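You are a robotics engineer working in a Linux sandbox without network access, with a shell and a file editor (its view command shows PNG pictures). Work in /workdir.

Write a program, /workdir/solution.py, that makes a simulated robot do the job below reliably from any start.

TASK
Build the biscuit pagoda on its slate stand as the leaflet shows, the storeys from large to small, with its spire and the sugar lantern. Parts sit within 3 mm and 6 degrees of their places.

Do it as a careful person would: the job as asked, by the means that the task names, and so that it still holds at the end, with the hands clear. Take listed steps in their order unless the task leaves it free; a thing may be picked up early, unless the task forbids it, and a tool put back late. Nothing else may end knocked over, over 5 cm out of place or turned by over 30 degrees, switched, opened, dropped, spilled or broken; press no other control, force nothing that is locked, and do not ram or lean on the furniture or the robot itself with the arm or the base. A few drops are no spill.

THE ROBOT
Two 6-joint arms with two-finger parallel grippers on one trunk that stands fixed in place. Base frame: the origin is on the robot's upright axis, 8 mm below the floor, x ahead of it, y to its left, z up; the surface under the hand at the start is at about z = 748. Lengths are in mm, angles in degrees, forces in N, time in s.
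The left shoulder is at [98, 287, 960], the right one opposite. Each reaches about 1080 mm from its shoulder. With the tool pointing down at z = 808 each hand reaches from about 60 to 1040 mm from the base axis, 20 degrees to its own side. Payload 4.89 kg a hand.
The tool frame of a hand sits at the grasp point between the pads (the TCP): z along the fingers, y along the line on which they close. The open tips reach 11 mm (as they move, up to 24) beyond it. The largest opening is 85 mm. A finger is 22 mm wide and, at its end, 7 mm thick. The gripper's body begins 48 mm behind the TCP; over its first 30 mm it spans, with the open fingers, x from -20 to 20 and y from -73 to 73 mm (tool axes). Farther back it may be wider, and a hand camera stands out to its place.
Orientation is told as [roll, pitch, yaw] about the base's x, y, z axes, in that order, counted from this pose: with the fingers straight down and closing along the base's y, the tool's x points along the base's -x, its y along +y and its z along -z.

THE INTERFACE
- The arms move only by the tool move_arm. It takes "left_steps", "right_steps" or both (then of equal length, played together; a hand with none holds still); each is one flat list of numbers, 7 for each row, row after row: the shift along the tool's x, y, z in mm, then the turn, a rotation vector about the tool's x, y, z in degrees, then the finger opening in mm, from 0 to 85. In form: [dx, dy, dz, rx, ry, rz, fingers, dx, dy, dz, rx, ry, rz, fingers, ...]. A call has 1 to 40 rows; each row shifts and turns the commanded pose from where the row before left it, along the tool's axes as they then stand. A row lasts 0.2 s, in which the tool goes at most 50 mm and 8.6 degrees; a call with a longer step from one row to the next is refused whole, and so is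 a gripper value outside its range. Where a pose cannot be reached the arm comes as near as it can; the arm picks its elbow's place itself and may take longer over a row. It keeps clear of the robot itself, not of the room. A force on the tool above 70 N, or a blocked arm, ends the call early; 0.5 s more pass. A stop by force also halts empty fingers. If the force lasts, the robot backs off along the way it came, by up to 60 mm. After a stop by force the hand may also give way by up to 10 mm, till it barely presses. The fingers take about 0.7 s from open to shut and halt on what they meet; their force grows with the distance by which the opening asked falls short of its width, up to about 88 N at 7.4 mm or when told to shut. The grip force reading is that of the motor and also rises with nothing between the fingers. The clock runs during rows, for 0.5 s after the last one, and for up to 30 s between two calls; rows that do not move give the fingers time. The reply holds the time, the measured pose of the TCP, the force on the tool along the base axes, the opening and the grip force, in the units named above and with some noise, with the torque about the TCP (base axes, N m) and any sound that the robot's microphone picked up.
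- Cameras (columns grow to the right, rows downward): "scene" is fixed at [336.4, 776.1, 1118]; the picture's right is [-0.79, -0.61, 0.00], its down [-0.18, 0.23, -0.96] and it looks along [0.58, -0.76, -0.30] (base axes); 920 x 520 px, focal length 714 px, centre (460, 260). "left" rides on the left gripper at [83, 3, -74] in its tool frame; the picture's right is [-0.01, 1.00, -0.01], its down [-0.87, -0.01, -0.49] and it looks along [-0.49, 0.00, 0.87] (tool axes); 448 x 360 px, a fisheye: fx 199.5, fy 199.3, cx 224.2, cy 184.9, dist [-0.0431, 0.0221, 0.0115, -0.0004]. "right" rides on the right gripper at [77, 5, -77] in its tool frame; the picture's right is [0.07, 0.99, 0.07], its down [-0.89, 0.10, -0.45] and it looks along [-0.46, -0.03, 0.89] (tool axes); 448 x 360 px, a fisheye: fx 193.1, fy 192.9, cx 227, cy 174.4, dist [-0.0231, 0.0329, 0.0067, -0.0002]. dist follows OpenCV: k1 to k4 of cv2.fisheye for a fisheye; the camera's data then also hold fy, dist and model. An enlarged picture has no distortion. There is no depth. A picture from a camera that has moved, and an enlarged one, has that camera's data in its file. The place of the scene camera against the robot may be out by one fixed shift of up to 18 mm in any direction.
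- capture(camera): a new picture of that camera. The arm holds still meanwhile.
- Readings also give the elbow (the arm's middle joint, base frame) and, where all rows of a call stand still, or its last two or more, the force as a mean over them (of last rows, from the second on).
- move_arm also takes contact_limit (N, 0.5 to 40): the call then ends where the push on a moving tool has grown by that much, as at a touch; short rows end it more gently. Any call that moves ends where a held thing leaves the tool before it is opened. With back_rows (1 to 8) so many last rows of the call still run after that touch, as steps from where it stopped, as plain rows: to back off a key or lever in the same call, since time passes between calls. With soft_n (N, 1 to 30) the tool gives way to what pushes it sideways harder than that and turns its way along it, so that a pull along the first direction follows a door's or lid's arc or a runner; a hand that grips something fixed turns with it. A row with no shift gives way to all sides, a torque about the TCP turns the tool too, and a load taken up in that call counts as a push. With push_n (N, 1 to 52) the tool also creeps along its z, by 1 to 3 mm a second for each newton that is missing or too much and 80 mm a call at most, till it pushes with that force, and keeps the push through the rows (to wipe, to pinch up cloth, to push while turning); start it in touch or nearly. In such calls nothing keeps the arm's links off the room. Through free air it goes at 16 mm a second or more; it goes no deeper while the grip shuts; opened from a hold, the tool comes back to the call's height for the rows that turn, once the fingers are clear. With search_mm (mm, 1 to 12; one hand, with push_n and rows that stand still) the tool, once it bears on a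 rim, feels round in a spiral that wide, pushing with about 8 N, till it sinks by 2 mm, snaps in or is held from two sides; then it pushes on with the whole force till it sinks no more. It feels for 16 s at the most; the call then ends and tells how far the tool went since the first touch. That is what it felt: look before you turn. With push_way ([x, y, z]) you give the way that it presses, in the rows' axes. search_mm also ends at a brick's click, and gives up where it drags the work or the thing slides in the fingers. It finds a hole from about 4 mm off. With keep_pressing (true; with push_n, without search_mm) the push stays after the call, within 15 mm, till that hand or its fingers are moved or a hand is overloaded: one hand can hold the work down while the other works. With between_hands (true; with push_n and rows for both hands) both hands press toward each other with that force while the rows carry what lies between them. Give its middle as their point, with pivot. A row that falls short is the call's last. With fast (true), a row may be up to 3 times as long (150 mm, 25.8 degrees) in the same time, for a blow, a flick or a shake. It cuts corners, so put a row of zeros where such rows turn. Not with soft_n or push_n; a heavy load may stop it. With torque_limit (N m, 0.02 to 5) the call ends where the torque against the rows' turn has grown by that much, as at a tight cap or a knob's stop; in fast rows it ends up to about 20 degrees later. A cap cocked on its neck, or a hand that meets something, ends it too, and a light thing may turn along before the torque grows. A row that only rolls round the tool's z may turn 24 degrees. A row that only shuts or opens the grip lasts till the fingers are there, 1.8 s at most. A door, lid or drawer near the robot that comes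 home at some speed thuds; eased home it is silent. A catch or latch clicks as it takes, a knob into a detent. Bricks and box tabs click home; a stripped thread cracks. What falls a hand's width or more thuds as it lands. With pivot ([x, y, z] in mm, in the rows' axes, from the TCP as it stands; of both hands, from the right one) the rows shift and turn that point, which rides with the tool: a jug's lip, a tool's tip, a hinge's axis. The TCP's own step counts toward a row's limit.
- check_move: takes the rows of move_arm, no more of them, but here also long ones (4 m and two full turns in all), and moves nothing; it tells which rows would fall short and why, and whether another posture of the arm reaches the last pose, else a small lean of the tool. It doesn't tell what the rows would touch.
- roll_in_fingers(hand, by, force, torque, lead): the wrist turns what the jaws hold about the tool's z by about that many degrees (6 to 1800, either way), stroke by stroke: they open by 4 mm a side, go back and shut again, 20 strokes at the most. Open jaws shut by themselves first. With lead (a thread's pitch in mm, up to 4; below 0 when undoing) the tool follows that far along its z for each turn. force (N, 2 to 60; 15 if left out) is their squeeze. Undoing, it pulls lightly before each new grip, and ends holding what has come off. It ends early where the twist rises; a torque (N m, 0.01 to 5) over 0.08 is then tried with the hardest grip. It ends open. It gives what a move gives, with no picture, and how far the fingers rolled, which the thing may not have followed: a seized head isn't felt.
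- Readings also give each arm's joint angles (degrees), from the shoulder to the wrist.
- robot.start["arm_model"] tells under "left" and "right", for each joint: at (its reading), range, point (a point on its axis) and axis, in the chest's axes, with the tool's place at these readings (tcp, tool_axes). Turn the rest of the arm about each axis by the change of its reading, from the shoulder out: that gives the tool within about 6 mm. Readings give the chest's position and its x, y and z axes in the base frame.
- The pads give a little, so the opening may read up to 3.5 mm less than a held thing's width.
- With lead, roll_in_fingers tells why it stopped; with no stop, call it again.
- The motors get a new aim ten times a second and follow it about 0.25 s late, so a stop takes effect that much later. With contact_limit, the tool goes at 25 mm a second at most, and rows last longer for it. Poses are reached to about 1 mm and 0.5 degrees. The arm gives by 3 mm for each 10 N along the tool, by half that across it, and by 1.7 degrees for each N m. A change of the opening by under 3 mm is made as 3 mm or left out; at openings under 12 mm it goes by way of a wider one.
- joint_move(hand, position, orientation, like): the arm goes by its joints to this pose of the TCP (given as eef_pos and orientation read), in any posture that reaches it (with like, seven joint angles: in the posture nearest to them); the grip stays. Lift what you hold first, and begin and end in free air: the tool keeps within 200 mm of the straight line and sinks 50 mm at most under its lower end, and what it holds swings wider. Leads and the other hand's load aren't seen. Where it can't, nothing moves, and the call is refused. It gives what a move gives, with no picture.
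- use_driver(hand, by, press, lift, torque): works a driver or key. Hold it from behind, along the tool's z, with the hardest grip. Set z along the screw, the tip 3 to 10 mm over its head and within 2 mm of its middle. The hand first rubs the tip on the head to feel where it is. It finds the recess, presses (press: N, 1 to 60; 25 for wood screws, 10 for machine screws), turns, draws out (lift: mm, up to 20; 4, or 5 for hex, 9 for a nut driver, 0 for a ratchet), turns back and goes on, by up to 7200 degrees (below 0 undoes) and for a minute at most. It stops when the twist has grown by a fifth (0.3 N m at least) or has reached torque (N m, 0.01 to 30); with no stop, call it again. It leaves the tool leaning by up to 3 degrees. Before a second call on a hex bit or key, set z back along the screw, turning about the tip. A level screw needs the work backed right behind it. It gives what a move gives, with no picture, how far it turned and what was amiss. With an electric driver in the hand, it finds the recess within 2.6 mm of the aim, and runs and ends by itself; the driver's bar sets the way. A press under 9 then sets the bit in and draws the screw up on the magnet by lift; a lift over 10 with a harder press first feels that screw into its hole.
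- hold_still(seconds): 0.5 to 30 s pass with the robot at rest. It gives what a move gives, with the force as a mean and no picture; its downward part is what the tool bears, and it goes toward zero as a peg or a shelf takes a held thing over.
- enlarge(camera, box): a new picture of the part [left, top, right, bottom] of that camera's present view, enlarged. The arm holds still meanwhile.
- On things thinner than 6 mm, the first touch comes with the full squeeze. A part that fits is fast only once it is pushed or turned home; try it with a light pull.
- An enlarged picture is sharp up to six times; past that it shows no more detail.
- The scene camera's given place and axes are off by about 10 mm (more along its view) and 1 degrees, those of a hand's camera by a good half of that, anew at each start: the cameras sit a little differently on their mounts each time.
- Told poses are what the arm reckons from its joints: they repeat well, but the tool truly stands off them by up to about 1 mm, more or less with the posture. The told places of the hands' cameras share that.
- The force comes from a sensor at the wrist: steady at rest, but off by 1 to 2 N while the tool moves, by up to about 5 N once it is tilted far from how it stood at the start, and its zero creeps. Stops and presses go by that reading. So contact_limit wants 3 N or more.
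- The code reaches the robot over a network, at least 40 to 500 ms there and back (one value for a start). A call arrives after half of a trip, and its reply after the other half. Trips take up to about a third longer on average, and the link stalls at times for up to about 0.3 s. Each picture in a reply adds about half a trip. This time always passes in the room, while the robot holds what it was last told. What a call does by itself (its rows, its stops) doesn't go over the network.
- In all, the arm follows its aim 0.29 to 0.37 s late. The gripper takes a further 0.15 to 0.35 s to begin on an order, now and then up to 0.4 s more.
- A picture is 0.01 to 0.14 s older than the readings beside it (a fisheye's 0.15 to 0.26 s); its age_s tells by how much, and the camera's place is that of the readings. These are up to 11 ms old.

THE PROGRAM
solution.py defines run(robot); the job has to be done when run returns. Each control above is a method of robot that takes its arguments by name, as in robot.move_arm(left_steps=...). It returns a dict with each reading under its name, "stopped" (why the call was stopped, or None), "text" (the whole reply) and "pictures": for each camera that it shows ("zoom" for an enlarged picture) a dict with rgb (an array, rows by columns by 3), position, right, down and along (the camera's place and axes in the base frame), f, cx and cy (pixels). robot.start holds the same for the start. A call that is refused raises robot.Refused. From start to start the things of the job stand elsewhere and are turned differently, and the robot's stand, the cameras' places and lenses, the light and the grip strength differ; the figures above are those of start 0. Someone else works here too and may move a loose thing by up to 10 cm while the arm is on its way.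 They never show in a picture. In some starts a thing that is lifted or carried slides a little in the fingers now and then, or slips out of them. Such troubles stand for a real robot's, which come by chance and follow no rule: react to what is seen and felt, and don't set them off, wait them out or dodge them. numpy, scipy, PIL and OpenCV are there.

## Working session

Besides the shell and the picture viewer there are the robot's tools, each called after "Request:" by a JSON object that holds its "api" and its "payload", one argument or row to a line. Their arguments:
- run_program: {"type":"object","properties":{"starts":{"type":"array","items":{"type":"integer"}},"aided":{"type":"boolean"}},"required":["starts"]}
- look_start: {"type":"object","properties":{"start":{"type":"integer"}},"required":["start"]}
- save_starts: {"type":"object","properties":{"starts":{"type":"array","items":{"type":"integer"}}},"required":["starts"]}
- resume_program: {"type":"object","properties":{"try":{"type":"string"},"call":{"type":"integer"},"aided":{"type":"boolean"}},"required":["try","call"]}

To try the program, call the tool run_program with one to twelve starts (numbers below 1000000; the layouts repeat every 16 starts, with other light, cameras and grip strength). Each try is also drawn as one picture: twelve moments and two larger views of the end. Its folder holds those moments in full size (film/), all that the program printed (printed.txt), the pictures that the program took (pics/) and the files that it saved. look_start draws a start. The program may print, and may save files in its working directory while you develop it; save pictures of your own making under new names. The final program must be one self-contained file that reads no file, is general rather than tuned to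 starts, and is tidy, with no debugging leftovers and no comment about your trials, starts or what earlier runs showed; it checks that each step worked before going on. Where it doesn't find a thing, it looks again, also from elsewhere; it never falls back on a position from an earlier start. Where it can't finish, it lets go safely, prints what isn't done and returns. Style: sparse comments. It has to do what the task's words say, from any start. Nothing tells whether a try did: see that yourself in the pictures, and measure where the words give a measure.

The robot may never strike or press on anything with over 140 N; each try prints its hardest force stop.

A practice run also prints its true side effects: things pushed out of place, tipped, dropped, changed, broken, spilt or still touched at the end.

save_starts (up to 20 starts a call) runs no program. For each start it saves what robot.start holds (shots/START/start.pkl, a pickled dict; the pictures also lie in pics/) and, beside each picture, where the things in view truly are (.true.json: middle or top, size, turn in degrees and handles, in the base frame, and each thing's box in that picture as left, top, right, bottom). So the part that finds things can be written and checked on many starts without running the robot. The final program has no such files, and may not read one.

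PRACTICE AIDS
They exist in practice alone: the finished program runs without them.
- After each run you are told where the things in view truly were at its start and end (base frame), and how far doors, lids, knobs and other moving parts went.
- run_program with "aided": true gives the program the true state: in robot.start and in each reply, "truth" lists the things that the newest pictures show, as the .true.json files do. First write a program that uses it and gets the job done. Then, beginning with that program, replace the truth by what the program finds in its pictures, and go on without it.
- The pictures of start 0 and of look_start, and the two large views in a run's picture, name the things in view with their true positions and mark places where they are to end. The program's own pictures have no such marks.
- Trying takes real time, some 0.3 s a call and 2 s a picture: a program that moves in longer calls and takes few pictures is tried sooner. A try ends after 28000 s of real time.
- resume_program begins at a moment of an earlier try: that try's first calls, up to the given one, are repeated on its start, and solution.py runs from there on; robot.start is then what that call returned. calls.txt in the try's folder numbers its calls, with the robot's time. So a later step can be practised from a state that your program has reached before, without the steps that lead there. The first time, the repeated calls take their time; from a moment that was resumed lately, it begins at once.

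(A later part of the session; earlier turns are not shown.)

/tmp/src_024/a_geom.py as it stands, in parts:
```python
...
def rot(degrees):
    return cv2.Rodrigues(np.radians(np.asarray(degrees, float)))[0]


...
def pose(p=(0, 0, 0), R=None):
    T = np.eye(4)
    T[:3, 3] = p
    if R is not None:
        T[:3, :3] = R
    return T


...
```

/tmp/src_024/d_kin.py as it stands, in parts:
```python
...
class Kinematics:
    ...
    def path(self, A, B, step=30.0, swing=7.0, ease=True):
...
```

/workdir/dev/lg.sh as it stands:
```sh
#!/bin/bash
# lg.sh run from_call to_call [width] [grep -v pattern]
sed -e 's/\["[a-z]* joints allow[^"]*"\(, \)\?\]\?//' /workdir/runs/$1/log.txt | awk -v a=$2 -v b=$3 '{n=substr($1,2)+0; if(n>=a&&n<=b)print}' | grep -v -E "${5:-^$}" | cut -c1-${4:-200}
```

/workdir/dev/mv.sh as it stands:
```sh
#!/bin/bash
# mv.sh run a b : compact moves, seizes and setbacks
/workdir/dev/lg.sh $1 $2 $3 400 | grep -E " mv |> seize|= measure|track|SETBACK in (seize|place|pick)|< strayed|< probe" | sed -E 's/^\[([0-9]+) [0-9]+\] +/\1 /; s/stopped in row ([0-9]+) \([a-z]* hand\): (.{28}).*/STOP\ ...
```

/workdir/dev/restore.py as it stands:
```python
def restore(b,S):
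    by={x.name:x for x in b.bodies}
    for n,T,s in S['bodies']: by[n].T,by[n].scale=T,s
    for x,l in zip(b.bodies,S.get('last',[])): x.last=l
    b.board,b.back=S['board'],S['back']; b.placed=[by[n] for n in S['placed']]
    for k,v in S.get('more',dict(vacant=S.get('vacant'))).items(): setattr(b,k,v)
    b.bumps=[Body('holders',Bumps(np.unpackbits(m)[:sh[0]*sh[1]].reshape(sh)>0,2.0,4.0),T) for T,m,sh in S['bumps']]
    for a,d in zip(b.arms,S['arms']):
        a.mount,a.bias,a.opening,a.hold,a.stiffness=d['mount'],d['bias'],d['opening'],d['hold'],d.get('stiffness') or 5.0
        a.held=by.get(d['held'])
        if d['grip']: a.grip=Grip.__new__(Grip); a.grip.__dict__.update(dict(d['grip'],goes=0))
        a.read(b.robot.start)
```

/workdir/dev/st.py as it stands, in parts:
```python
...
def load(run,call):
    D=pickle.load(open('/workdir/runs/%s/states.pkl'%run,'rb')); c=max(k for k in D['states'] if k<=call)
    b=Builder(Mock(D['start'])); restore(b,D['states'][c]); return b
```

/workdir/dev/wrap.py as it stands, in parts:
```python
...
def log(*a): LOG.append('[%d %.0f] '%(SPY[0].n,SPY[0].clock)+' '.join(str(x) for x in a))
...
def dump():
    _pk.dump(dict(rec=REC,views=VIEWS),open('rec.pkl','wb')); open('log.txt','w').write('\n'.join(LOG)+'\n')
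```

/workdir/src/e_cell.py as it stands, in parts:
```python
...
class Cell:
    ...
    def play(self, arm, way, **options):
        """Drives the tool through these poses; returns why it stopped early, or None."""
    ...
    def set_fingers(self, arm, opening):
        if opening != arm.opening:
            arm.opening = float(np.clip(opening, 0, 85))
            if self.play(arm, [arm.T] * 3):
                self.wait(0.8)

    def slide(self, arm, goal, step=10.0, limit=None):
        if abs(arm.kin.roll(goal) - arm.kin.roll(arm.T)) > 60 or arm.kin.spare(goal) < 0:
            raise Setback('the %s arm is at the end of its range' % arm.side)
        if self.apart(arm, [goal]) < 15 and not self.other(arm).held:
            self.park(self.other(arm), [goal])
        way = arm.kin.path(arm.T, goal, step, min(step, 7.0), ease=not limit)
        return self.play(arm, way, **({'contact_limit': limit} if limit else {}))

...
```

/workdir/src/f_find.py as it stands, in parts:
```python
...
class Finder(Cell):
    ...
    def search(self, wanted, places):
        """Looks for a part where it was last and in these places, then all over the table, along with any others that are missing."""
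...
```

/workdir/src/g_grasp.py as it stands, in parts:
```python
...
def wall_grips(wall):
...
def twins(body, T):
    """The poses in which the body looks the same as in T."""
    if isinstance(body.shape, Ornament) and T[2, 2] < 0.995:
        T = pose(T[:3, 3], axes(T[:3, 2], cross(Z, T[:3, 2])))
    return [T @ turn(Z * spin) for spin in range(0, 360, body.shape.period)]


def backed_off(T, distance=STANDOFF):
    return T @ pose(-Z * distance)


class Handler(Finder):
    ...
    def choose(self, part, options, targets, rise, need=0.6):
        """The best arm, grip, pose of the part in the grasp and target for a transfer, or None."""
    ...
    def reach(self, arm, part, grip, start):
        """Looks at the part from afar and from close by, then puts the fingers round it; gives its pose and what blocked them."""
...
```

```bash
cd /workdir; python dev/summ.py 031_start59 | cut -c1-400; dev/mv.sh 031_start59 0 8 | head -4; dev/mv.sh 031_start59 200 275 170
```

```text
031_start59 L:lwu@217 F46 m3 p1(0.8) T 0.6/0.4 | L:lwu@279 F m0 p0(0.0)   | R:lwu@297 F0,0,0,0,0,0,0,0 m0 p0(0.0)   | R:lwu@334 F m0 p0(0.0)   | L:lwu@354 F m0 p0(0.0)   | L:lwu@372 F m0 p0(0.0)   | L:lwu@454 F m0 p0(0.0)   | L:lwu@471 F m0 p0(0.0)   | R:lwu@489 F0,0,0,0,0,0,0,0 m0 p0(0.0)   | R:lwu@525 F0,0,0,0,0,0,0,0 m0 p0(0.0)  
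1 mv l 3 [544.0,333.5,1068.9] [0.0,0.0,0.0] F [-0.2,-0.2,-0.2] w 0.0 0.0 39.8 
3 mv l 3 [544.0,333.5,1068.9] [0.0,0.0,0.0] F [-0.5,-0.2,0.2] w 85.0 85.1 0.1 
4 mv r 3 [532.0,-177.5,1097.0] [0.0,-0.1,-0.2] F [0.0,0.2,0.0] w 0.0 0.0 39.4 
6 mv r 3 [532.0,-177.5,1097.0] [0.0,-0.1,-0.2] F [0.1,0.2,0.1] w 85.0 85.1 0.1 
200 mv r 14 [750.1,-259.8,890.4] [0.1,-32.8,-50.2] F [-0.6,-0.8,1.2] w 85.0 85.1 0.1 
203 mv r 11 [724.2,-366.9,891.7] [-0.2,-33.3,4.3] F [-1.0,-0.8,1.9] w 85.0 85.1 0.1 
206 mv r 15 [764.9,-416.0,890.7] [0.0,-33.0,79.5] F [0.9,-0.7,0.4] w 85.0 85.1 0.1 
209 mv r 12 [596.4,-239.3,886.3] [0.1,-33.0,18.2] F [-0.2,-0.7,0.7] w 85.0 85.1 0.1 
212 mv r 14 [620.2,-181.2,885.3] [0.2,-33.1,-56.8] F [-1.0,-0.1,0.5] w 85.0 85.1 0.0 
215 mv r 27 [657.0,-330.2,915.8] [0.1,-36.8,93.2] F [1.6,0.1,0.6] w 85.0 85.1 0.1 
217 > seize left large wall,slot up Grip([0. 0. 23.07] [180. 0. 180.] w6.9 c0.00) [929.85 209.21 792.17] [-0.07 -0.01 6.3 ]
218 mv r 10 [578.6,-244.7,1078.1] [0.1,-48.0,54.8] F [0.8,-1.9,1.4] w 85.0 85.1 0.0 
219 mv l 13 [904.5,249.2,919.3] [-0.1,-30.2,-58.9] F [-1.1,0.1,-0.8] w 85.0 85.1 0.0 
221 R20 track large wall,slot up [221] q 0.92 [929.83 208.82 791.77] [0.42 0.17 -173.52] moved 0.56 0.42
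222 mv l 3 [904.5,249.4,919.5] [-0.1,-30.3,-58.9] F [-1.0,0.1,-0.8] w 14.9 15.2 0.1 
223 mv l 14 [930.5,209.5,865.2] [0.0,-0.3,6.6] F [-0.6,-0.4,-0.7] w 14.9 15.2 0.0 
225 R21 track large wall,slot up [221,225] q 0.91 [929.75 209.06 791.93] [0.54 0.13 -173.63] moved 0.30 0.17
226 mv l 6 5 [929.3,209.9,843.3] [-0.4,0.1,6.5] F [-0.1,0.5,-0.6] w 14.9 15.2 0.1 
227 mv l 15 5 [929.6,209.4,814.2] [-0.7,-0.3,6.5] F [-0.7,-0.5,-0.4] w 14.9 15.2 0.0 
228 mv l 3 [929.7,209.3,815.4] [-0.7,-0.3,6.5] F [-0.7,-0.8,-1.1] w 14.9 15.2 0.2 
229 mv l 3 [929.3,208.8,815.3] [-0.7,-0.3,6.5] F [-0.1,-0.8,-1.1] w 5.9 4.4 45.8 
230 mv l 7 15 [929.4,208.9,835.3] [-0.7,-0.3,6.5] F [-0.7,-0.1,-2.0] w 5.9 3.3 44.5 
232 R22 track slate stand [232] q 0.97 [817.68 70.15 782.02] [-0. 0.19 -171.05] moved 1.59 0.41
233 mv l 14 [817.4,71.4,845.2] [0.0,0.0,8.7] F [-0.7,-0.1,-1.6] w 5.9 3.3 44.4 
235 mv r 11 [738.8,-78.8,905.8] [0.2,-61.2,63.0] F [1.0,-1.8,2.6] w 85.0 85.1 0.0 
238 R23 track large wall,slot up [237,238] q 0.74 [816.83 73.06 822.32] [0.04 -0. 8.47] moved 1.57 0.24
238 = measure large wall,slot up True [237,238] q 0.75 0.97 rel [-1.37 2.02 20.35] [-0.27 -0.01 -0.31] hold [0.53 1.74 22.67] [-179.95 -0.01 -179.82]
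239 mv l 4 4 [818.6,69.6,833.2] [0.4,-0.2,9.1] F [-0.6,0.2,-1.1] w 5.9 3.3 44.4 
241 mv r 8 [823.7,-79.9,927.4] [-0.1,-50.8,93.1] F [2.1,-0.8,0.7] w 85.0 85.1 0.1 
244 mv r 14 [617.9,-57.2,917.2] [0.2,-60.9,32.8] F [0.6,-2.3,2.0] w 85.0 85.1 0.1 
247 mv r 16 [647.1,116.1,886.1] [59.3,-36.9,-86.0] F [-0.7,-1.7,3.1] w 85.0 85.1 0.0 
250 R25 track large wall,slot up [243,246,249,250] q 0.64 [818.36 71.44 810.48] [0.33 -0.08 8.91] moved 0.40 0.16
250 = measure large wall,slot up True [243,246,249,250] q 0.64 0.91 rel [0. 0.19 8.3 ] [0.14 -0.07 0.05] hold [0.38 1.52 22.84] [-179.94 -0.14 -179.78]
251 mv l 1 4 [818.8,69.9,834.0] [0.4,-0.2,9.1] F [-0.9,0.1,-1.9] w 5.9 3.3 44.3 
253 mv l 2 4 [818.7,69.8,831.9] [0.4,-0.2,9.1] F [-0.9,-0.5,-1.9] w 5.9 3.3 44.3 
255 mv l 9 4 [819.0,69.8,826.4] [0.4,-0.2,9.1] F [-1.2,-0.6,-1.9] w 5.9 3.3 44.4 
256 < probe True cpu 0.0
258 R27 track large wall,slot up [257,258] q 0.51 [819.42 69.59 804.68] [0.88 1.24 6.57] moved 2.35 2.68
258 < strayed [0.28 -1.65 0.85] cpu 0.3
259 mv l 4 4 [819.0,69.9,824.9] [0.3,-0.2,9.1] F [-0.9,-0.2,0.1] w 5.9 3.3 43.9 
261 mv l 3 [819.2,70.0,824.1] [0.0,0.1,9.1] F [0.0,0.1,-1.4] w 14.9 14.8 0.2 
262 mv l 11 6 [818.8,69.8,873.4] [0.0,0.1,9.1] F [-0.9,-0.4,-1.9] w 14.9 14.8 0.1 
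264 mv l 24 [578.0,386.9,1081.0] [0.4,-48.0,-55.5] F [-0.2,-1.0,-2.0] w 14.9 14.8 0.1 
265 mv r 12 [723.6,67.9,899.2] [0.1,-51.0,2.9] F [-0.2,-1.1,2.5] w 85.0 85.1 0.0 
268 mv r 12 [773.9,-13.0,898.6] [0.0,-51.1,62.9] F [1.5,-1.1,1.4] w 85.0 85.1 0.0 
271 R29 track large wall,slot up [267,270,271] q 0.48 [818.48 71.5 802.41] [0.58 -0.21 9.11] moved 0.35 0.36
271 = measure large wall,slot up False [267,270,271] q 0.48 0.94 rel [0.42 0.39 0.07] [0.26 -0.28 0.16] hold [-57.65 16.58 480.83] [-134.56 -18.82 108.02]
271 !! SETBACK in place the large wall,slot up does not sit right
273 mv r 12 [578.3,-244.4,1078.0] [-0.1,-48.1,55.3] F [1.4,-0.7,1.2] w 85.0 85.1 0.0 
274 mv l 13 [747.1,106.7,911.6] [0.4,-44.9,-24.9] F [-1.3,-0.4,-2.0] w 14.9 14.8 0.1 
```

```bash
cd /workdir && cat > dev/wgrips.py <<'E'
import re,glob,numpy as np,sys
rows=[]
for f in sorted(glob.glob('/workdir/runs/0*/log.txt')):
    run=f.split('/')[-2]; shut={}; prev={}
    for l in open(f):
        m=re.search(r' mv (\w) (\d+) .* w ([\d.]+) ([\d.-]+) ([\d.-]+)',l)
        if not m: continue
        h,c,w,F=m[1],float(m[3]),float(m[4]),float(m[5])
        if c==0 and w<1: shut[h]=F
        if h in prev and prev[h]!=c and 0<c<8.5: rows.append((run,h,shut.get(h,0),prev[h],c,w,F))
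        prev[h]=c
import collections
by=collections.defaultdict(list)
for r in rows: by[r[0],r[2]].append('%s%.1f:%.1f/%.1f'%('' if r[3]>12 else '*',*r[4:]))
for k,v in by.items():
    if k[0]>=sys.argv[1] and k[0]<=sys.argv[2]: print(k[0].replace('_start','/'),int(k[1]),' '.join(v[:int(sys.argv[3])]).replace('5.9:',''))
E
python dev/wgrips.py 023 032 9; python dev/wgrips.py 012 023 40
```

```text
023/0 62 6.5/9.6 6.8/2.1 6.5/9.5
023/10 28 6.8/1.3 6.8/3.4 6.8/4.2 6.8/1.7 6.8/4.5
023/12 15 6.3/1.5 6.3/2.7 6.3/1.0 6.3/2.6
023/13 22 6.4/0.1 6.4/3.0 6.4/0.5 6.4/3.4 6.4/2.3 6.4/4.2
023/3 28 6.8/1.4 6.5/6.1 6.5/7.0
023/7 65 6.3/8.2 6.3/7.9
024/17 29 6.8/2.0 6.8/3.8 6.8/2.6 6.8/4.6 6.8/6.0 6.8/2.0 6.8/3.9 6.8/3.3 6.8/3.7
024/20 46 6.8/7.5 6.8/8.4 6.8/7.5 6.8/7.4 6.8/0.1 6.8/5.0 6.8/2.2 6.8/5.8
024/22 70 6.7/5.2 6.7/6.8 6.7/6.8 6.7/12.9 6.7/3.4 6.7/9.4 6.7/2.2 6.7/8.0
024/3 28 6.8/2.4 6.5/6.3 6.5/7.0 6.8/5.2 6.8/0.1 6.5/6.1 6.8/4.5 6.8/4.5
024/32 26 6.8/0.4 6.4/4.4 6.8/3.7 6.8/3.9 6.8/2.2 6.8/4.5 6.8/1.1 6.8/3.9 6.8/0.8
024/34 27 6.5/1.5 6.5/6.6 6.5/2.6 6.5/7.2 6.5/4.6 6.5/3.8 6.5/6.1
024/39 46 6.7/2.8 6.3/7.7 6.7/1.6 6.3/8.1 6.7/1.4 6.3/6.7 6.7/0.0 6.3/4.9 6.7/0.3
024/46 64 6.6/4.2 6.2/12.0 6.2/7.5 6.2/10.1 6.6/0.3 6.2/7.8 6.6/12.4
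024/72 17 6.8/18.4 6.8/3.8 6.8/2.9 6.8/2.1 6.8/2.3 6.8/2.6 6.8/1.3 6.8/1.9 6.8/2.2
026/17 0 6.8/4.4
028/22 0 6.7/11.2 6.7/2.0 6.7/8.2 6.7/6.0 6.7/10.9 6.7/8.6 6.7/0.6 6.7/7.6
028/32 0 6.8/1.2 6.4/3.8 6.8/0.7 6.8/4.3 6.8/3.5 6.8/4.5 6.8/1.2 6.8/3.9 6.8/0.6
028/34 0 6.5/2.2 6.5/7.3 6.5/0.1
028/39 0 6.3/8.0 6.7/2.4 6.3/7.9 6.7/0.2 6.3/6.0 6.3/5.7 6.7/0.0 6.3/4.8 6.7/7.0
030/20 0 6.8/5.7 6.8/0.8 6.8/5.3 6.8/6.2 5.2/0.1 6.8/9.0 6.8/6.8 6.8/6.6 6.8/8.2
030/3 0 6.8/0.1 6.5/4.4 6.8/1.9 6.5/6.1 6.5/7.8 4.3/33.8 6.8/0.1 6.5/4.7 6.5/5.2
030/34 0 6.5/2.3 6.5/7.4 6.5/4.6 6.5/4.7 6.5/4.0 6.8/0.0
030/46 0 6.2/10.4 6.6/1.4 6.2/9.4 6.6/3.9 6.2/10.3 6.6/1.6 6.2/9.4 6.2/11.0 6.2/9.1
030/72 0 6.8/1.9 6.8/1.9 6.8/2.6 6.8/3.3 6.8/3.2 6.8/1.2 6.8/2.0 6.8/2.5 6.8/0.5
031/19 29 6.8/0.6 6.8/4.5 6.8/0.4 6.8/3.8 6.8/4.9 6.8/3.2 6.8/5.0 6.8/3.6 6.8/5.5
031/20 46 6.8/7.4 6.8/8.3 6.8/6.9 6.8/7.6 6.0/1.1 6.0/0.5 6.0/0.0 6.0/0.1 6.0/0.1
031/21 64 6.7/6.1 6.7/3.7 6.4/9.9 6.7/2.9 6.4/8.9 6.7/0.5 6.7/7.4 6.4/9.4 6.4/10.5
031/25 19 6.8/0.0 6.4/1.7 6.4/3.3 6.4/2.9 6.4/1.3 6.4/3.0 6.4/2.4 6.4/0.1 6.4/2.4
031/26 54 6.8/9.8 6.8/3.4 6.8/9.1 6.8/7.0 6.8/1.4 6.8/7.1 6.8/1.3 6.8/7.1 6.8/5.0
031/28 17 6.4/0.1 6.4/2.9 6.4/2.8 6.4/0.0 6.4/2.9 6.4/0.2 6.4/2.7 6.4/2.5 6.4/0.9
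031/31 56 6.8/0.1 6.5/5.0 6.5/5.3 6.5/5.9 6.5/3.2 6.8/0.1 6.5/5.9 6.5/0.1 6.5/6.3
031/45 38 6.5/1.9 6.5/6.1 6.5/5.6 6.8/0.0 6.5/3.0 6.8/0.1 6.5/4.0 6.5/0.0 6.5/5.6
031/59 39 4.4/45.8
031/59 39 5.9/0.2 5.5/0.1 5.5/0.1 5.2/0.0 6.3/0.1 4.8/0.1 5.9/0.1 5.5/0.0 6.7/0.1
031/75 55 6.7/8.1 6.7/9.2 6.7/9.5 6.7/7.5 6.7/2.2 6.7/6.2 6.7/6.6
012/0 0 2.1:4.4/84.5 2.1:4.8/79.3 2.1:4.4/84.3
012/10 0 2.3:6.8/15.6 2.3:6.0/31.3 2.3:6.8/15.2 2.3:6.8/13.7 2.3:6.0/30.9 2.3:6.5/31.0
012/3 0 2.2:3.2/51.2 2.2:3.2/51.7 2.2:3.2/21.1 2.2:3.2/51.3 2.2:3.2/51.1 2.2:3.2/51.6 2.2:3.2/51.2
```

```bash
cd /workdir && for r in 020_start3 021_start3 021_start4 021_start5 021_start9 022_start3; do echo == $r; head -c 1500 runs/$r/printed.txt; done; ls dev
```

```text
== 020_start3
[772.9, 370.6, 824.0] [0.1, -0.5, 0.8]
(5, 2, -1.1) -0.7/3 [0.3, -0.9, 3.5] 0.988
(5, 2, -1.1) -0.3/4 [-0.4, -0.6, 3.9] 0.993
(4, -1.5) -0.4/5 [0.0, -0.2, 1.7] 0.990
(4, -1.5) -0.4/5 [0.0, -0.4, 1.7] 0.990
(4, -1.5) -0.3/5 [0.2, -0.9, 2.1] 0.991
(5, 1.2, -1.9) -0.4/6 [0.2, -0.8, 3.3] 0.991
(5, 1.2, -1.9) -0.4/5 [0.1, -0.4, 2.7] 0.988
[773.0, 369.9, 824.6] [0.2, -0.6, 0.7]
(5, 2, -1.1) -1.0/0 [0.4, -0.5, 0.7] 0.995
(5, 2, -1.1) -1.2/0 [0.3, -0.5, 0.7] 0.995
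(4, -1.5) -1.2/0 [0.4, -0.4, 0.6] 0.995
(4, -1.5) -1.2/0 [0.4, -0.3, 0.6] 0.995
(4, -1.5) -1.2/0 [0.6, -0.4, 0.7] 0.995
[772.7, 369.9, 824.1] [0.2, -0.6, 0.7]
(4, -2.5) -2.3/0 [0.4, 0.0, 2.6] 0.990
(4, -2.5) -2.1/0 [0.6, -0.4, 1.7] 0.985
(4, -3.8) -4.1/0 [0.3, -0.4, 1.9] 0.984
(4, -3.8) -3.7/0 [0.3, -0.6, 1.2] 0.982
== 021_start3
t 6.68
0.5 [2.7]: 6.8/3 6.5/3 6.8/3 6.8/0 6.5/4 6.8/3 6.8/3 6.8/4 6.8/3 6.8/3 
0.8 [2.5]: 6.8/2 6.8/2 6.8/2 6.8/2 6.5/6 6.8/4 6.8/4 6.5/4 6.8/0 6.5/5 
1.1 [2.1]: 4.3/45 
0.8 []: 6.8/3 6.5/7 6.8/0 6.5/5 6.8/0 6.5/4 6.5/8 6.8/0 6.5/6 6.8/0 
1.5 [1.7]: 3.6/47 
2.5 [0.8]: 6.5/14 6.5/11 4.0/47 
== 021_start4
t 6.82
0.5 [2.7]: 6.8/4 6.8/0 6.8/2 6.8/0 7.2/0 6.8/1 7.2/0 6.8/2 6.8/4 6.8/1 
0.8 [2.5]: 6.8/5 6.8/6 6.8/0 6.8/5 6.8/1 6.8/4 6.8/6 6.8/1 6.8/5 6.8/1 
1.1 [2.1]: 6.8/3 6.8/7 6.8/36 
0.8 []: 6.8/3 6.8/5 6.8/5 6.8/5 6.8/6 6.8/5 6.8/6 6.8/6 6.8/6 6.8/6 
1.5 [1.7]: 6.8/36 
2.5 [0.8]: 6.8/37 
== 021_start5
t 6.70
0.5 [2.7]: 6.8/4 6.8/1 6.8/0 6.8/2 6.8/2 6.8/0 7.2/0 6.8/1 6.8/0 7.2/0 
0.8 [2.5]: 6.8/0 6.8/4 6.8/1 6.8/4 6.8/1 6.8/0 6.8/3 6.8/1 6.8/4 6.8/2 
1.1 [2.1]: 6.5/25 
0.8 []: 6.8/2 6.8/4 6.8/4 6.8/4 6.8/4 6.8/4 6.8/4 6.8/4 6.8/4 6.8/4 
1.5 [1.7]: 6.8/4 6.5/25 
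2.5 [0.8]: 6.5/26 
== 021_start9
t 6.50
0.5 [2.7]: 6.4/1 6.4/6 6.8/0 6.4/9 6.8/0 6.4/2 6.4/0 6.8/0 6.4/0 6.4/6 
0.8 [2.5]: 6.4/8 6.4/9 6.4/8 6.4/4 6.4/6 6.4/3 6.4/6 6.4/4 6.4/2 6.4/10 
1.1 [2.1]: 6.4/4 6.4/6 6.4/2 6.4/13 6.4/12 5.2/69 
0.8 []: 6.4/3 6.4/10 6.4/2 6.4/9 6.4/2 6.4/10 6.4/2 6.4/9 6.4/1 6.4/10 
1.5 [1.7]: 6.4/10 6.4/15 4.4/72 
2.5 [0.8]: 5.6/75 
== 022_start3
large roof: -1.5>-0.0/6 -1.5>-0.0/8 -1.5>-0.3/11 -1.5>-0.0/6 -2.2>-0.3/10 -2.2>-0.3/11 -2.2>-0.3/10 -2.2>-0.3/11 -3>-0.3/16 -3>-0.3/15 -3>-0.3/15 -4>-0.3/21 -4>-0.3/21 -5>-0.7/32 -1.5>-0.3/8 
small roof: 0.4>0.7/0 -2.7>-0.3/16 -5.8>-0.7/32 -9>-2.1/47 0.4>0.4/0 -2.7>-1.4/7 
spire: -1.5>-0.7/1 -1.5>-0.7/4 -2.2>-0.7/5 -2.2>-0.7/5 -3>-0.7/10 -3>-0.7/11 -4>-0.7/16 -5>-1.1/21 -1.5>-0.7/4 
sugar lantern: -0.5>-0.5/0 -1>-0.5/0 -1.5>-0.5/3 -2.2>-0.5/17 -3>-0.5/16 -1.5>-0.5/3 
drops.py
ex1.py
ex2.py
ex3.py
ex4.py
ex5.py
ex6.py
ex7.py
ex8.py
ex_base.py
fit_stand.py
joints.py
joints3.py
kin0.py
lg.sh
lgrips.py
lib.py
mkex.py
mkresume.py
mock.py
mont.py
mv.sh
off.py
orn.py
prof.py
proto.py
rect.py
restore.py
run_full.py
run_survey.py
show.py
showshots.py
slides.py
st.py
stray.py
sub.py
summ.py
t1.py
t2.py
t3.py
t4.py
t5.py
t6.py
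t7.py
t8.py
t9.py
tr.py
vs.py
wgrips.py
wrap.py
x_left.pkl
x_right.pkl
x_stand.pkl
```

```bash
cd /workdir && grep -n "w 5.9 6.8 18.4" runs/024_start72/log.txt | head -1 | cut -c1-30; dev/mv.sh 024_start72 208 222 130 | grep " mv"; grep "w 5.9 4.3 33.8" runs/030_start3/log.txt | head -1 | cut -c1-30; sed -n '226,231p' runs/031_start59/calls.txt | cut -c1-300
```

```text
240:[216 510]  mv l 3  [775.2,
210 mv l 3 [730.3,257.8,919.0] [-0.1,-29.9,-13.4] F [-1.0,0.3,0.6] w 14.9 15.1 0.1 
211 mv l 16 [774.9,252.2,859.9] [-0.2,-0.1,72.0] F [-0.2,0.1,0.0] w 14.9 15.1 0.1 
214 mv l 6 5 [775.0,252.1,838.9] [-0.2,-0.1,72.0] F [-0.1,0.1,0.1] w 14.9 15.1 0.1 
215 mv l 15 5 [775.2,251.9,810.6] [-0.7,0.0,71.5] F [0.0,-0.1,0.1] w 14.9 15.1 0.1 
216 mv l 3 [775.2,251.9,810.6] [-0.7,0.0,71.5] F [-0.3,-0.1,0.0] w 5.9 6.8 18.4 
217 mv l 7 15 [775.3,252.1,830.5] [-0.7,0.0,71.5] F [-0.4,0.1,-0.4] w 5.9 6.8 18.5 
220 mv l 21 [790.4,-23.0,839.8] [-0.3,0.4,9.2] F [-0.5,-0.1,-0.3] w 5.9 6.8 18.8 
222 mv r 9 [689.9,-171.2,902.4] [-0.1,-61.0,58.7] F [4.9,0.4,1.9] w 85.0 84.8 0.1 
[260 414]  mv l 3  [807.3, 207
226 463.2 s move_arm
227 466.9 s move_arm
228 468.1 s move_arm
229 470.6 s move_arm
230 472.7 s move_arm
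231 473.9 s hold_still
```

```bash
cd /workdir && cat dev/mkex.py; grep -l "2.7" dev/ex*.py | head -3; cat dev/ex5.py | head -40
```

```text
# mkex.py EXFILE RUN... -> solution.py that starts from each run's surveyed state and calls ex(b, start number)
import sys,pickle,glob,base64,zlib
S={}
for run in sys.argv[2:]:
    D=pickle.load(open('/workdir/runs/%s/states.pkl'%run,'rb')); c=sorted(D['states'])[1]
    S[tuple(D['start']['left_eef_pos'])+tuple(D['start']['pictures']['left']['position'])]=(int(run.split('start')[1]),D['states'][c])
blob=base64.b64encode(zlib.compress(pickle.dumps(S))).decode()
src=''.join(open(f).read() for f in sorted(glob.glob('/workdir/src/*.py'))+['/workdir/dev/wrap.py','/workdir/dev/run_full.py','/workdir/dev/restore.py',sys.argv[1]])
src+='''
import base64,zlib
_S=_pk.loads(zlib.decompress(base64.b64decode(%r)))
def _run(robot):
    key=np.r_[robot.start['left_eef_pos'],robot.start['pictures']['left']['position']]
    n,S=_S[min(_S,key=lambda k:norm(key-k))]
    b=Builder(robot); restore(b,S)
    for a in b.arms: a.opening=85.0
    ex(b,n)
'''%blob
open('/workdir/solution.py','w').write(src)
dev/ex3.py
dev/ex5.py
dev/ex6.py
def from_truth(robot):
    b=Builder(robot); tr=robot.start['truth']
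    st=next(t for t in tr if 'slate' in t['name']); s=(st['size'][0]+st['size'][1])/350
    for t in tr:
        w=t['name'].split()
        p=b.stand if 'slate' in w else b.spire if 'spire' in w else b.lantern if 'lantern' in w else next((p for p in b.parts if p.name.startswith(w[0]) and ('roof' in p.name if 'roof' in w else p.name.endswith('down' if t['tilt']>170 else 'up'))),None)
        if p is None: continue
        R=rot(Z*t['yaw']); p.T=pose(np.array(t['centre'])-R@p.shape.middle*s,R); p.scale=s
    b.board=b.stand.world((0,0,-24))[2]
    for p in b.parts:
        if p.T is None: p.T=pose((2000,0,0))
    b.back=1100
    return b
def run(robot):
    b=from_truth(robot); arm=b.arms[0]; s=b.stand.scale
    b.set_fingers(arm,0); b.wait(); print('shut %.0f s %.3f'%(arm.pinch,s),end=' ')
    for w in (85,77,73.9,70.8,67.7,66,65,64.5,62.5): b.set_fingers(arm,w); print('%.1f'%(arm.width-w),end=' ')
    print()
    stair=[4,0.4,-2.7,-5.8,4,0.4,-2.7]; short=[5,2,-1.1]*4; fast=[6,-1.3]*3
    for i,seq in ((3,stair),(4,short),(6,fast),(0,stair),(1,short),(7,None)):
        p=b.parts[i]
        if p.T[0,3]>1900: continue
        opts=[g for g in sorted(wall_grips(p),key=lambda g:g.cost) if (g.touch is not None)==(i<2) and g.fits(p)]
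        for g in opts:
            c,T=b.best_target(arm,p,g,twins(p,p.T),20)
            if np.isfinite(c): break
        else: continue
        b.set_fingers(arm,g.open); b.travel(arm,backed_off(T@g.T)); b.slide(arm,T@g.T,3,5); b.settle(arm,T@g.T)
        print(p.name[0],p.name[-2:],end=': ')
        for d in seq or []:
            b.set_fingers(arm,g.width+d)
            if d<3: print('%s>%.1f/%.0f'%(d,arm.width-g.width,arm.pinch),end=' ')
        if seq is None:
            for k in range(3):
                b.set_fingers(arm,g.width+5)
                b.read(robot.move_arm(left_steps=[x for d in np.linspace(5,-2,30) for x in [0]*6+[float(g.width+d)]])); arm.opening=g.width-2
                print('ramp>%.1f/%.0f'%(arm.width-g.width,arm.pinch),end=' ')
        print()
        b.set_fingers(arm,g.open); b.slide(arm,backed_off(T@g.T),8)
```

```bash
cd /workdir && cat > dev/ex9.py <<'E'
LIMIT=5000
def ex(b,n):
    rng=np.random.default_rng(n); out=[]
    for i in (0,3,6,1,4,7):
        p=b.parts[i]; plan=b.choose(p,[g for g in wall_grips(p) if g.width<9],twins(p,p.T),20)
        arm,g,start=plan[:3]
        start,blocked=b.reach(arm,p,g,start); goal=start@g.T
        for k in range(70):
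            s=rng.choice([0.5,0.7,0.9,1.1,1.3]); mode=rng.integers(2); off=rng.uniform(-0.9,0.9)
            if mode==0: b.set_fingers(arm,22)
            arm.opening=g.open-rng.uniform(0,0.8); b.play(arm,[goal@pose(Y*off,rot(Z*rng.uniform(-.8,.8)))]*3); w0=arm.width
            b.set_fingers(arm,g.width-s); r=(arm.width,arm.pinch)
            out.append((i,g.width,s,mode,off,w0,*r,arm.stiffness/0.15))
            b.set_fingers(arm,g.open) if mode else None
            if r[0]<g.width-1.0: break
        b.set_fingers(arm,g.open); b.slide(arm,backed_off(goal),6)
    _pk.dump(out,open('trials.pkl','wb'))
E
python dev/mkex.py dev/ex9.py 024_start72 031_start28 031_start26 024_start46
```

```text
(no output)
```

Request:
{"api": "run_program", "payload": {
  "starts": [72,28,26,46],
  "aided": true
}}

```text
start 72: the program crashed; ended at 838 s after 443 calls; force stops 0; side effects: none; picture: runs/032_start72/film.png
truly, at the start (base frame, mm): slate pagoda stand middle [814.0, -18.0, 765.0], turned 9.0 degrees; large wall biscuit middle [991.0, 316.0, 788.0], turned -108.0 degrees; large chocolate roof middle [919.0, -191.0, 766.0], turned 86.0 degrees; large wall biscuit middle [775.0, 252.0, 788.0], turned -108.0 degrees; middle wall biscuit middle [864.0, 223.0, 788.0], turned -108.0 degrees; small wall biscuit middle [952.0, 195.0, 788.0], turned -108.0 degrees; middle chocolate roof middle [907.0, -342.0, 766.0], turned -83.0 degrees; small wall biscuit middle [903.0, 344.0, 788.0], turned -108.0 degrees; small chocolate roof middle [768.0, -189.0, 766.0], turned 82.0 degrees; middle wall biscuit middle [815.0, 373.0, 788.0], turned -108.0 degrees; gilded chocolate spire middle [603.0, -285.0, 749.0], turned -85.0 degrees; sugar lantern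 middle [766.0, -233.0, 778.0], turned 2.0 degrees; ornament holder middle [767.0, -317.0, 762.0], turned -94.0 degrees
truly, at the end (base frame, mm): slate pagoda stand middle [814.0, -18.0, 765.0], turned 9.0 degrees; large wall biscuit middle [992.0, 316.0, 788.0], turned -108.0 degrees; large chocolate roof middle [919.0, -191.0, 766.0], turned 86.0 degrees; large wall biscuit middle [776.0, 252.0, 788.0], turned -109.0 degrees; middle wall biscuit middle [864.0, 223.0, 788.0], turned -108.0 degrees; small wall biscuit middle [952.0, 195.0, 788.0], turned -108.0 degrees; middle chocolate roof middle [907.0, -342.0, 766.0], turned -83.0 degrees; small wall biscuit middle [903.0, 344.0, 788.0], turned -108.0 degrees; small chocolate roof middle [768.0, -188.0, 766.0], turned 82.0 degrees; middle wall biscuit middle [814.0, 373.0, 788.0], turned -107.0 degrees; gilded chocolate spire middle [603.0, -285.0, 749.0], turned -85.0 degrees; sugar lantern middle [766.0, -233.0, 778.0], turned 2.0 degrees; biscuit holder middle [883.0, 284.0, 760.0], turned 72.0 degrees; wooden assortment lid middle [918.0, 384.0, 515.0], turned -4.0 degrees; white prep board middle [868.0, 14.0, 748.0], turned -94.0 degrees; ornament holder middle [767.0, -317.0, 762.0], turned -94.0 degrees
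calls 443 clock 837.5 cpu 3
Traceback (most recent call last):
  File "solution.py", line 2254, in run
    try: _run(SPY[0])
         ~~~~^^^^^^^^
  File "solution.py", line 2295, in _run
    ex(b,n)
    ~~^^^^^
  File "solution.py", line 2275, in ex
    arm,g,start=plan[:3]
                ~~~~^^^^
TypeError: 'NoneType' object is not subscriptable

start 28: the program ran to its end; ended at 2310 s after 1329 calls; force stops 0; side effects: none; picture: runs/032_start28/film.png
truly, at the start (base frame, mm): slate pagoda stand middle [764.0, 144.0, 773.0], turned -179.0 degrees; large wall biscuit middle [740.0, 333.0, 794.0], turned 84.0 degrees; large chocolate roof middle [925.0, -63.0, 774.0], turned 79.0 degrees; large wall biscuit middle [930.0, 434.0, 794.0], turned 84.0 degrees; middle wall biscuit middle [842.0, 444.0, 794.0], turned 84.0 degrees; small wall biscuit middle [753.0, 453.0, 794.0], turned 84.0 degrees; middle chocolate roof middle [906.0, -215.0, 774.0], turned 105.0 degrees; small wall biscuit middle [829.0, 323.0, 794.0], turned 84.0 degrees; small chocolate roof middle [767.0, -56.0, 774.0], turned 174.0 degrees; middle wall biscuit middle [917.0, 313.0, 794.0], turned 84.0 degrees; gilded chocolate spire middle [694.0, -151.0, 798.0], turned -13.0 degrees; sugar lantern middle [750.0, -282.0, 793.0], turned -69.0 degrees; ornament holder middle [769.0, -206.0, 769.0], turned -90.0 degrees
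truly, at the end (base frame, mm): slate pagoda stand middle [764.0, 144.0, 773.0], turned -179.0 degrees; large wall biscuit middle [739.0, 333.0, 794.0], turned 84.0 degrees; large chocolate roof middle [925.0, -63.0, 774.0], turned 79.0 degrees; large wall biscuit middle [929.0, 435.0, 794.0], turned 84.0 degrees; middle wall biscuit middle [840.0, 444.0, 794.0], turned 84.0 degrees; small wall biscuit middle [751.0, 453.0, 794.0], turned 84.0 degrees; middle chocolate roof middle [906.0, -215.0, 774.0], turned 105.0 degrees; small wall biscuit middle [828.0, 322.0, 794.0], turned 84.0 degrees; small chocolate roof middle [767.0, -56.0, 774.0], turned 174.0 degrees; middle wall biscuit middle [915.0, 313.0, 794.0], turned 84.0 degrees; gilded chocolate spire middle [694.0, -151.0, 798.0], turned -13.0 degrees; sugar lantern middle [750.0, -282.0, 793.0], turned -69.0 degrees; biscuit holder middle [834.0, 383.0, 768.0], turned -96.0 degrees; white prep board middle [848.0, 121.0, 756.0], turned -90.0 degrees; leaflet middle [1141.0, 139.0, 883.0], turned -92.0 degrees; ornament holder middle [769.0, -206.0, 769.0], turned -90.0 degrees
calls 1329 clock 2310.1 cpu 6

start 26: the program ran to its end; ended at 2269 s after 1220 calls; force stops 0; side effects: none; picture: runs/032_start26/film.png
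truly, at the start (base frame, mm): slate pagoda stand middle [834.0, 17.0, 766.0], turned -102.0 degrees; large wall biscuit middle [973.0, 335.0, 788.0], turned -88.0 degrees; large chocolate roof middle [950.0, -196.0, 767.0], turned 84.0 degrees; large wall biscuit middle [792.0, 201.0, 788.0], turned -88.0 degrees; middle wall biscuit middle [885.0, 205.0, 788.0], turned -88.0 degrees; small wall biscuit middle [978.0, 208.0, 788.0], turned -88.0 degrees; middle chocolate roof middle [958.0, -351.0, 767.0], turned -9.0 degrees; small wall biscuit middle [880.0, 332.0, 788.0], turned -88.0 degrees; small chocolate roof middle [796.0, -176.0, 767.0], turned 157.0 degrees; middle wall biscuit middle [787.0, 328.0, 788.0], turned -88.0 degrees; gilded chocolate spire middle [743.0, -420.0, 793.0], turned -118.0 degrees; sugar lantern middle [723.0, -310.0, 787.0], turned -128.0 degrees; ornament holder middle [803.0, -332.0, 762.0], turned -90.0 degrees
truly, at the end (base frame, mm): slate pagoda stand middle [834.0, 17.0, 766.0], turned -102.0 degrees; large wall biscuit middle [974.0, 335.0, 788.0], turned -87.0 degrees; large chocolate roof middle [950.0, -196.0, 767.0], turned 84.0 degrees; large wall biscuit middle [794.0, 201.0, 788.0], turned -87.0 degrees; middle wall biscuit middle [887.0, 204.0, 788.0], turned -88.0 degrees; small wall biscuit middle [979.0, 209.0, 788.0], turned -87.0 degrees; middle chocolate roof middle [958.0, -351.0, 767.0], turned -9.0 degrees; small wall biscuit middle [882.0, 331.0, 788.0], turned -87.0 degrees; small chocolate roof middle [796.0, -176.0, 767.0], turned 157.0 degrees; middle wall biscuit middle [789.0, 328.0, 788.0], turned -88.0 degrees; gilded chocolate spire middle [743.0, -420.0, 793.0], turned -118.0 degrees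; sugar lantern middle [723.0, -310.0, 787.0], turned -128.0 degrees; biscuit holder middle [884.0, 268.0, 761.0], turned 92.0 degrees; white prep board middle [879.0, 5.0, 748.0], turned -90.0 degrees; ornament holder middle [803.0, -332.0, 762.0], turned -90.0 degrees
calls 1220 clock 2268.8 cpu 6

start 46: the program ran to its end; ended at 465 s after 251 calls; force stops 0; side effects: none; picture: runs/032_start46/film.png
truly, at the start (base frame, mm): slate pagoda stand middle [732.0, 31.0, 769.0], turned -151.0 degrees; large wall biscuit middle [752.0, 282.0, 790.0], turned 76.0 degrees; large chocolate roof middle [936.0, -159.0, 769.0], turned 178.0 degrees; large wall biscuit middle [956.0, 358.0, 790.0], turned 76.0 degrees; middle wall biscuit middle [869.0, 380.0, 790.0], turned 77.0 degrees; small wall biscuit middle [782.0, 401.0, 790.0], turned 76.0 degrees; middle chocolate roof middle [935.0, -293.0, 769.0], turned 86.0 degrees; small wall biscuit middle [840.0, 260.0, 790.0], turned 76.0 degrees; small chocolate roof middle [761.0, -153.0, 769.0], turned -66.0 degrees; middle wall biscuit middle [927.0, 239.0, 790.0], turned 76.0 degrees; gilded chocolate spire middle [634.0, -211.0, 753.0], turned 94.0 degrees; sugar lantern middle [654.0, -260.0, 760.0], turned -91.0 degrees; biscuit holder middle [854.0, 320.0, 764.0], turned -104.0 degrees; ornament holder middle [778.0, -299.0, 765.0], turned -89.0 degrees
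truly, at the end (base frame, mm): slate pagoda stand middle [732.0, 31.0, 769.0], turned -151.0 degrees; large wall biscuit middle [753.0, 281.0, 790.0], turned 77.0 degrees; large chocolate roof middle [936.0, -159.0, 769.0], turned 178.0 degrees; large wall biscuit middle [957.0, 357.0, 790.0], turned 76.0 degrees; middle wall biscuit middle [871.0, 379.0, 790.0], turned 78.0 degrees; small wall biscuit middle [783.0, 401.0, 790.0], turned 76.0 degrees; middle chocolate roof middle [935.0, -293.0, 769.0], turned 86.0 degrees; small wall biscuit middle [841.0, 260.0, 790.0], turned 76.0 degrees; small chocolate roof middle [761.0, -153.0, 769.0], turned -66.0 degrees; middle wall biscuit middle [928.0, 238.0, 790.0], turned 75.0 degrees; gilded chocolate spire middle [634.0, -211.0, 753.0], turned 94.0 degrees; sugar lantern middle [654.0, -260.0, 759.0], turned -91.0 degrees; biscuit holder middle [855.0, 320.0, 764.0], turned -104.0 degrees; white prep board middle [847.0, 53.0, 751.0], turned -89.0 degrees; leaflet middle [1152.0, 106.0, 878.0], turned -87.0 degrees; ornament holder middle [778.0, -299.0, 765.0], turned -89.0 degrees
calls 251 clock 465.0 cpu 4
```

```bash
cd /workdir; ls runs/032_start*/; cat > dev/trials.py <<'E'
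import pickle,sys,numpy as np,os
for run in sys.argv[1:]:
    f='/workdir/runs/%s/trials.pkl'%run
    if not os.path.exists(f): print(run,'no trials file'); continue
    A=np.array(pickle.load(open(f,'rb')),float); shut=A[0,8]; print(run,'t %.2f shut %.0f n %d'%(A[0,1],shut,len(A)))
    for s in np.unique(A[:,2]):
        line=[]
        for m in np.unique(A[:,3]):
            B=A[(A[:,2]==s)&(A[:,3]==m)]; L=B[:,7]>0.6*shut; F=B[~L,7]
            line.append('mode%d latch %d/%d F %s'%(m,L.sum(),len(B),np.percentile(F,[5,25,50,75,95]).round(1) if len(F) else ''))
        print('  s %.1f cmd %.2f'%(s,A[0,1]-s),' | '.join(line))
E
python dev/trials.py 032_start72 032_start28 032_start26 032_start46
```

```text
runs/032_start26/:
calls.txt
film
film.png
log.txt
pics
printed.txt
rec.pkl
solution.py
states.pkl
trials.pkl

runs/032_start28/:
calls.txt
film
film.png
log.txt
pics
printed.txt
rec.pkl
solution.py
states.pkl
trials.pkl

runs/032_start46/:
calls.txt
film
film.png
log.txt
pics
printed.txt
rec.pkl
solution.py
states.pkl
trials.pkl

runs/032_start72/:
calls.txt
film
film.png
log.txt
pics
printed.txt
rec.pkl
solution.py
states.pkl
032_start72 no trials file
032_start28 t 6.55 shut 18 n 420
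  s 0.5 cmd 6.05 mode0 latch 0/27 F [0.  0.  0.1 2.2 2.9] | mode1 latch 3/48 F [0.  0.1 0.2 2.6 3.1]
  s 0.7 cmd 5.85 mode0 latch 0/43 F [0.1 2.2 3.  3.2 3.5] | mode1 latch 0/41 F [0.1 1.1 2.6 3.1 3.7]
  s 0.9 cmd 5.65 mode0 latch 5/43 F [1.1 2.3 3.  3.2 3.6] | mode1 latch 2/47 F [0.8 2.5 2.9 3.3 3.6]
  s 1.1 cmd 5.45 mode0 latch 12/41 F [2.5 3.  3.2 3.4 3.8] | mode1 latch 7/52 F [2.5 2.8 3.1 3.3 3.7]
  s 1.3 cmd 5.25 mode0 latch 10/40 F [2.5 2.9 3.2 3.6 4. ] | mode1 latch 12/38 F [2.7 2.9 3.2 3.5 3.7]
032_start26 t 6.85 shut 54 n 384
  s 0.5 cmd 6.35 mode0 latch 0/44 F [0.  0.  0.4 2.4 5.4] | mode1 latch 0/30 F [0.  0.1 1.  2.6 5.5]
  s 0.7 cmd 6.15 mode0 latch 0/38 F [0.  0.1 0.4 2.2 9.3] | mode1 latch 0/34 F [0.  0.1 1.9 6.  9.1]
  s 0.9 cmd 5.95 mode0 latch 0/41 F [0.  0.1 1.7 5.7 9.8] | mode1 latch 1/40 F [0.  0.4 2.3 6.8 9.9]
  s 1.1 cmd 5.75 mode0 latch 0/33 F [ 0.1  1.3  5.1  9.2 12.7] | mode1 latch 2/36 F [ 0.1  1.4  8.5 10.3 12.3]
  s 1.3 cmd 5.55 mode0 latch 2/44 F [ 1.1  3.9 10.  11.4 13.8] | mode1 latch 4/44 F [ 0.6  5.6  9.7 11.4 13.4]
032_start46 t 6.63 shut 64 n 61
  s 0.5 cmd 6.13 mode0 latch 0/5 F [0.  0.  0.4 7.8 8.5] | mode1 latch 0/5 F [0.1 0.1 2.  2.9 7.3]
  s 0.7 cmd 5.93 mode0 latch 1/7 F [ 0.   0.1  4.6  9.3 10.8] | mode1 latch 0/7 F [ 1.5  2.4  5.4  9.  10.8]
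  s 0.9 cmd 5.73 mode0 latch 0/7 F [ 0.4  1.3  4.9 10.4 12.3] | mode1 latch 0/9 F [ 0.4  5.5  9.8 11.6 13.2]
  s 1.1 cmd 5.53 mode0 latch 1/7 F [ 7.   8.  12.1 14.7 15. ] | mode1 latch 2/4 F [ 6.2  7.8  9.7 11.6 13.2]
  s 1.3 cmd 5.33 mode0 latch 0/4 F [12.4 13.9 14.7 15.  15.2] | mode1 latch 2/6 F [10.  11.9 12.8 13.6 15.3]
```

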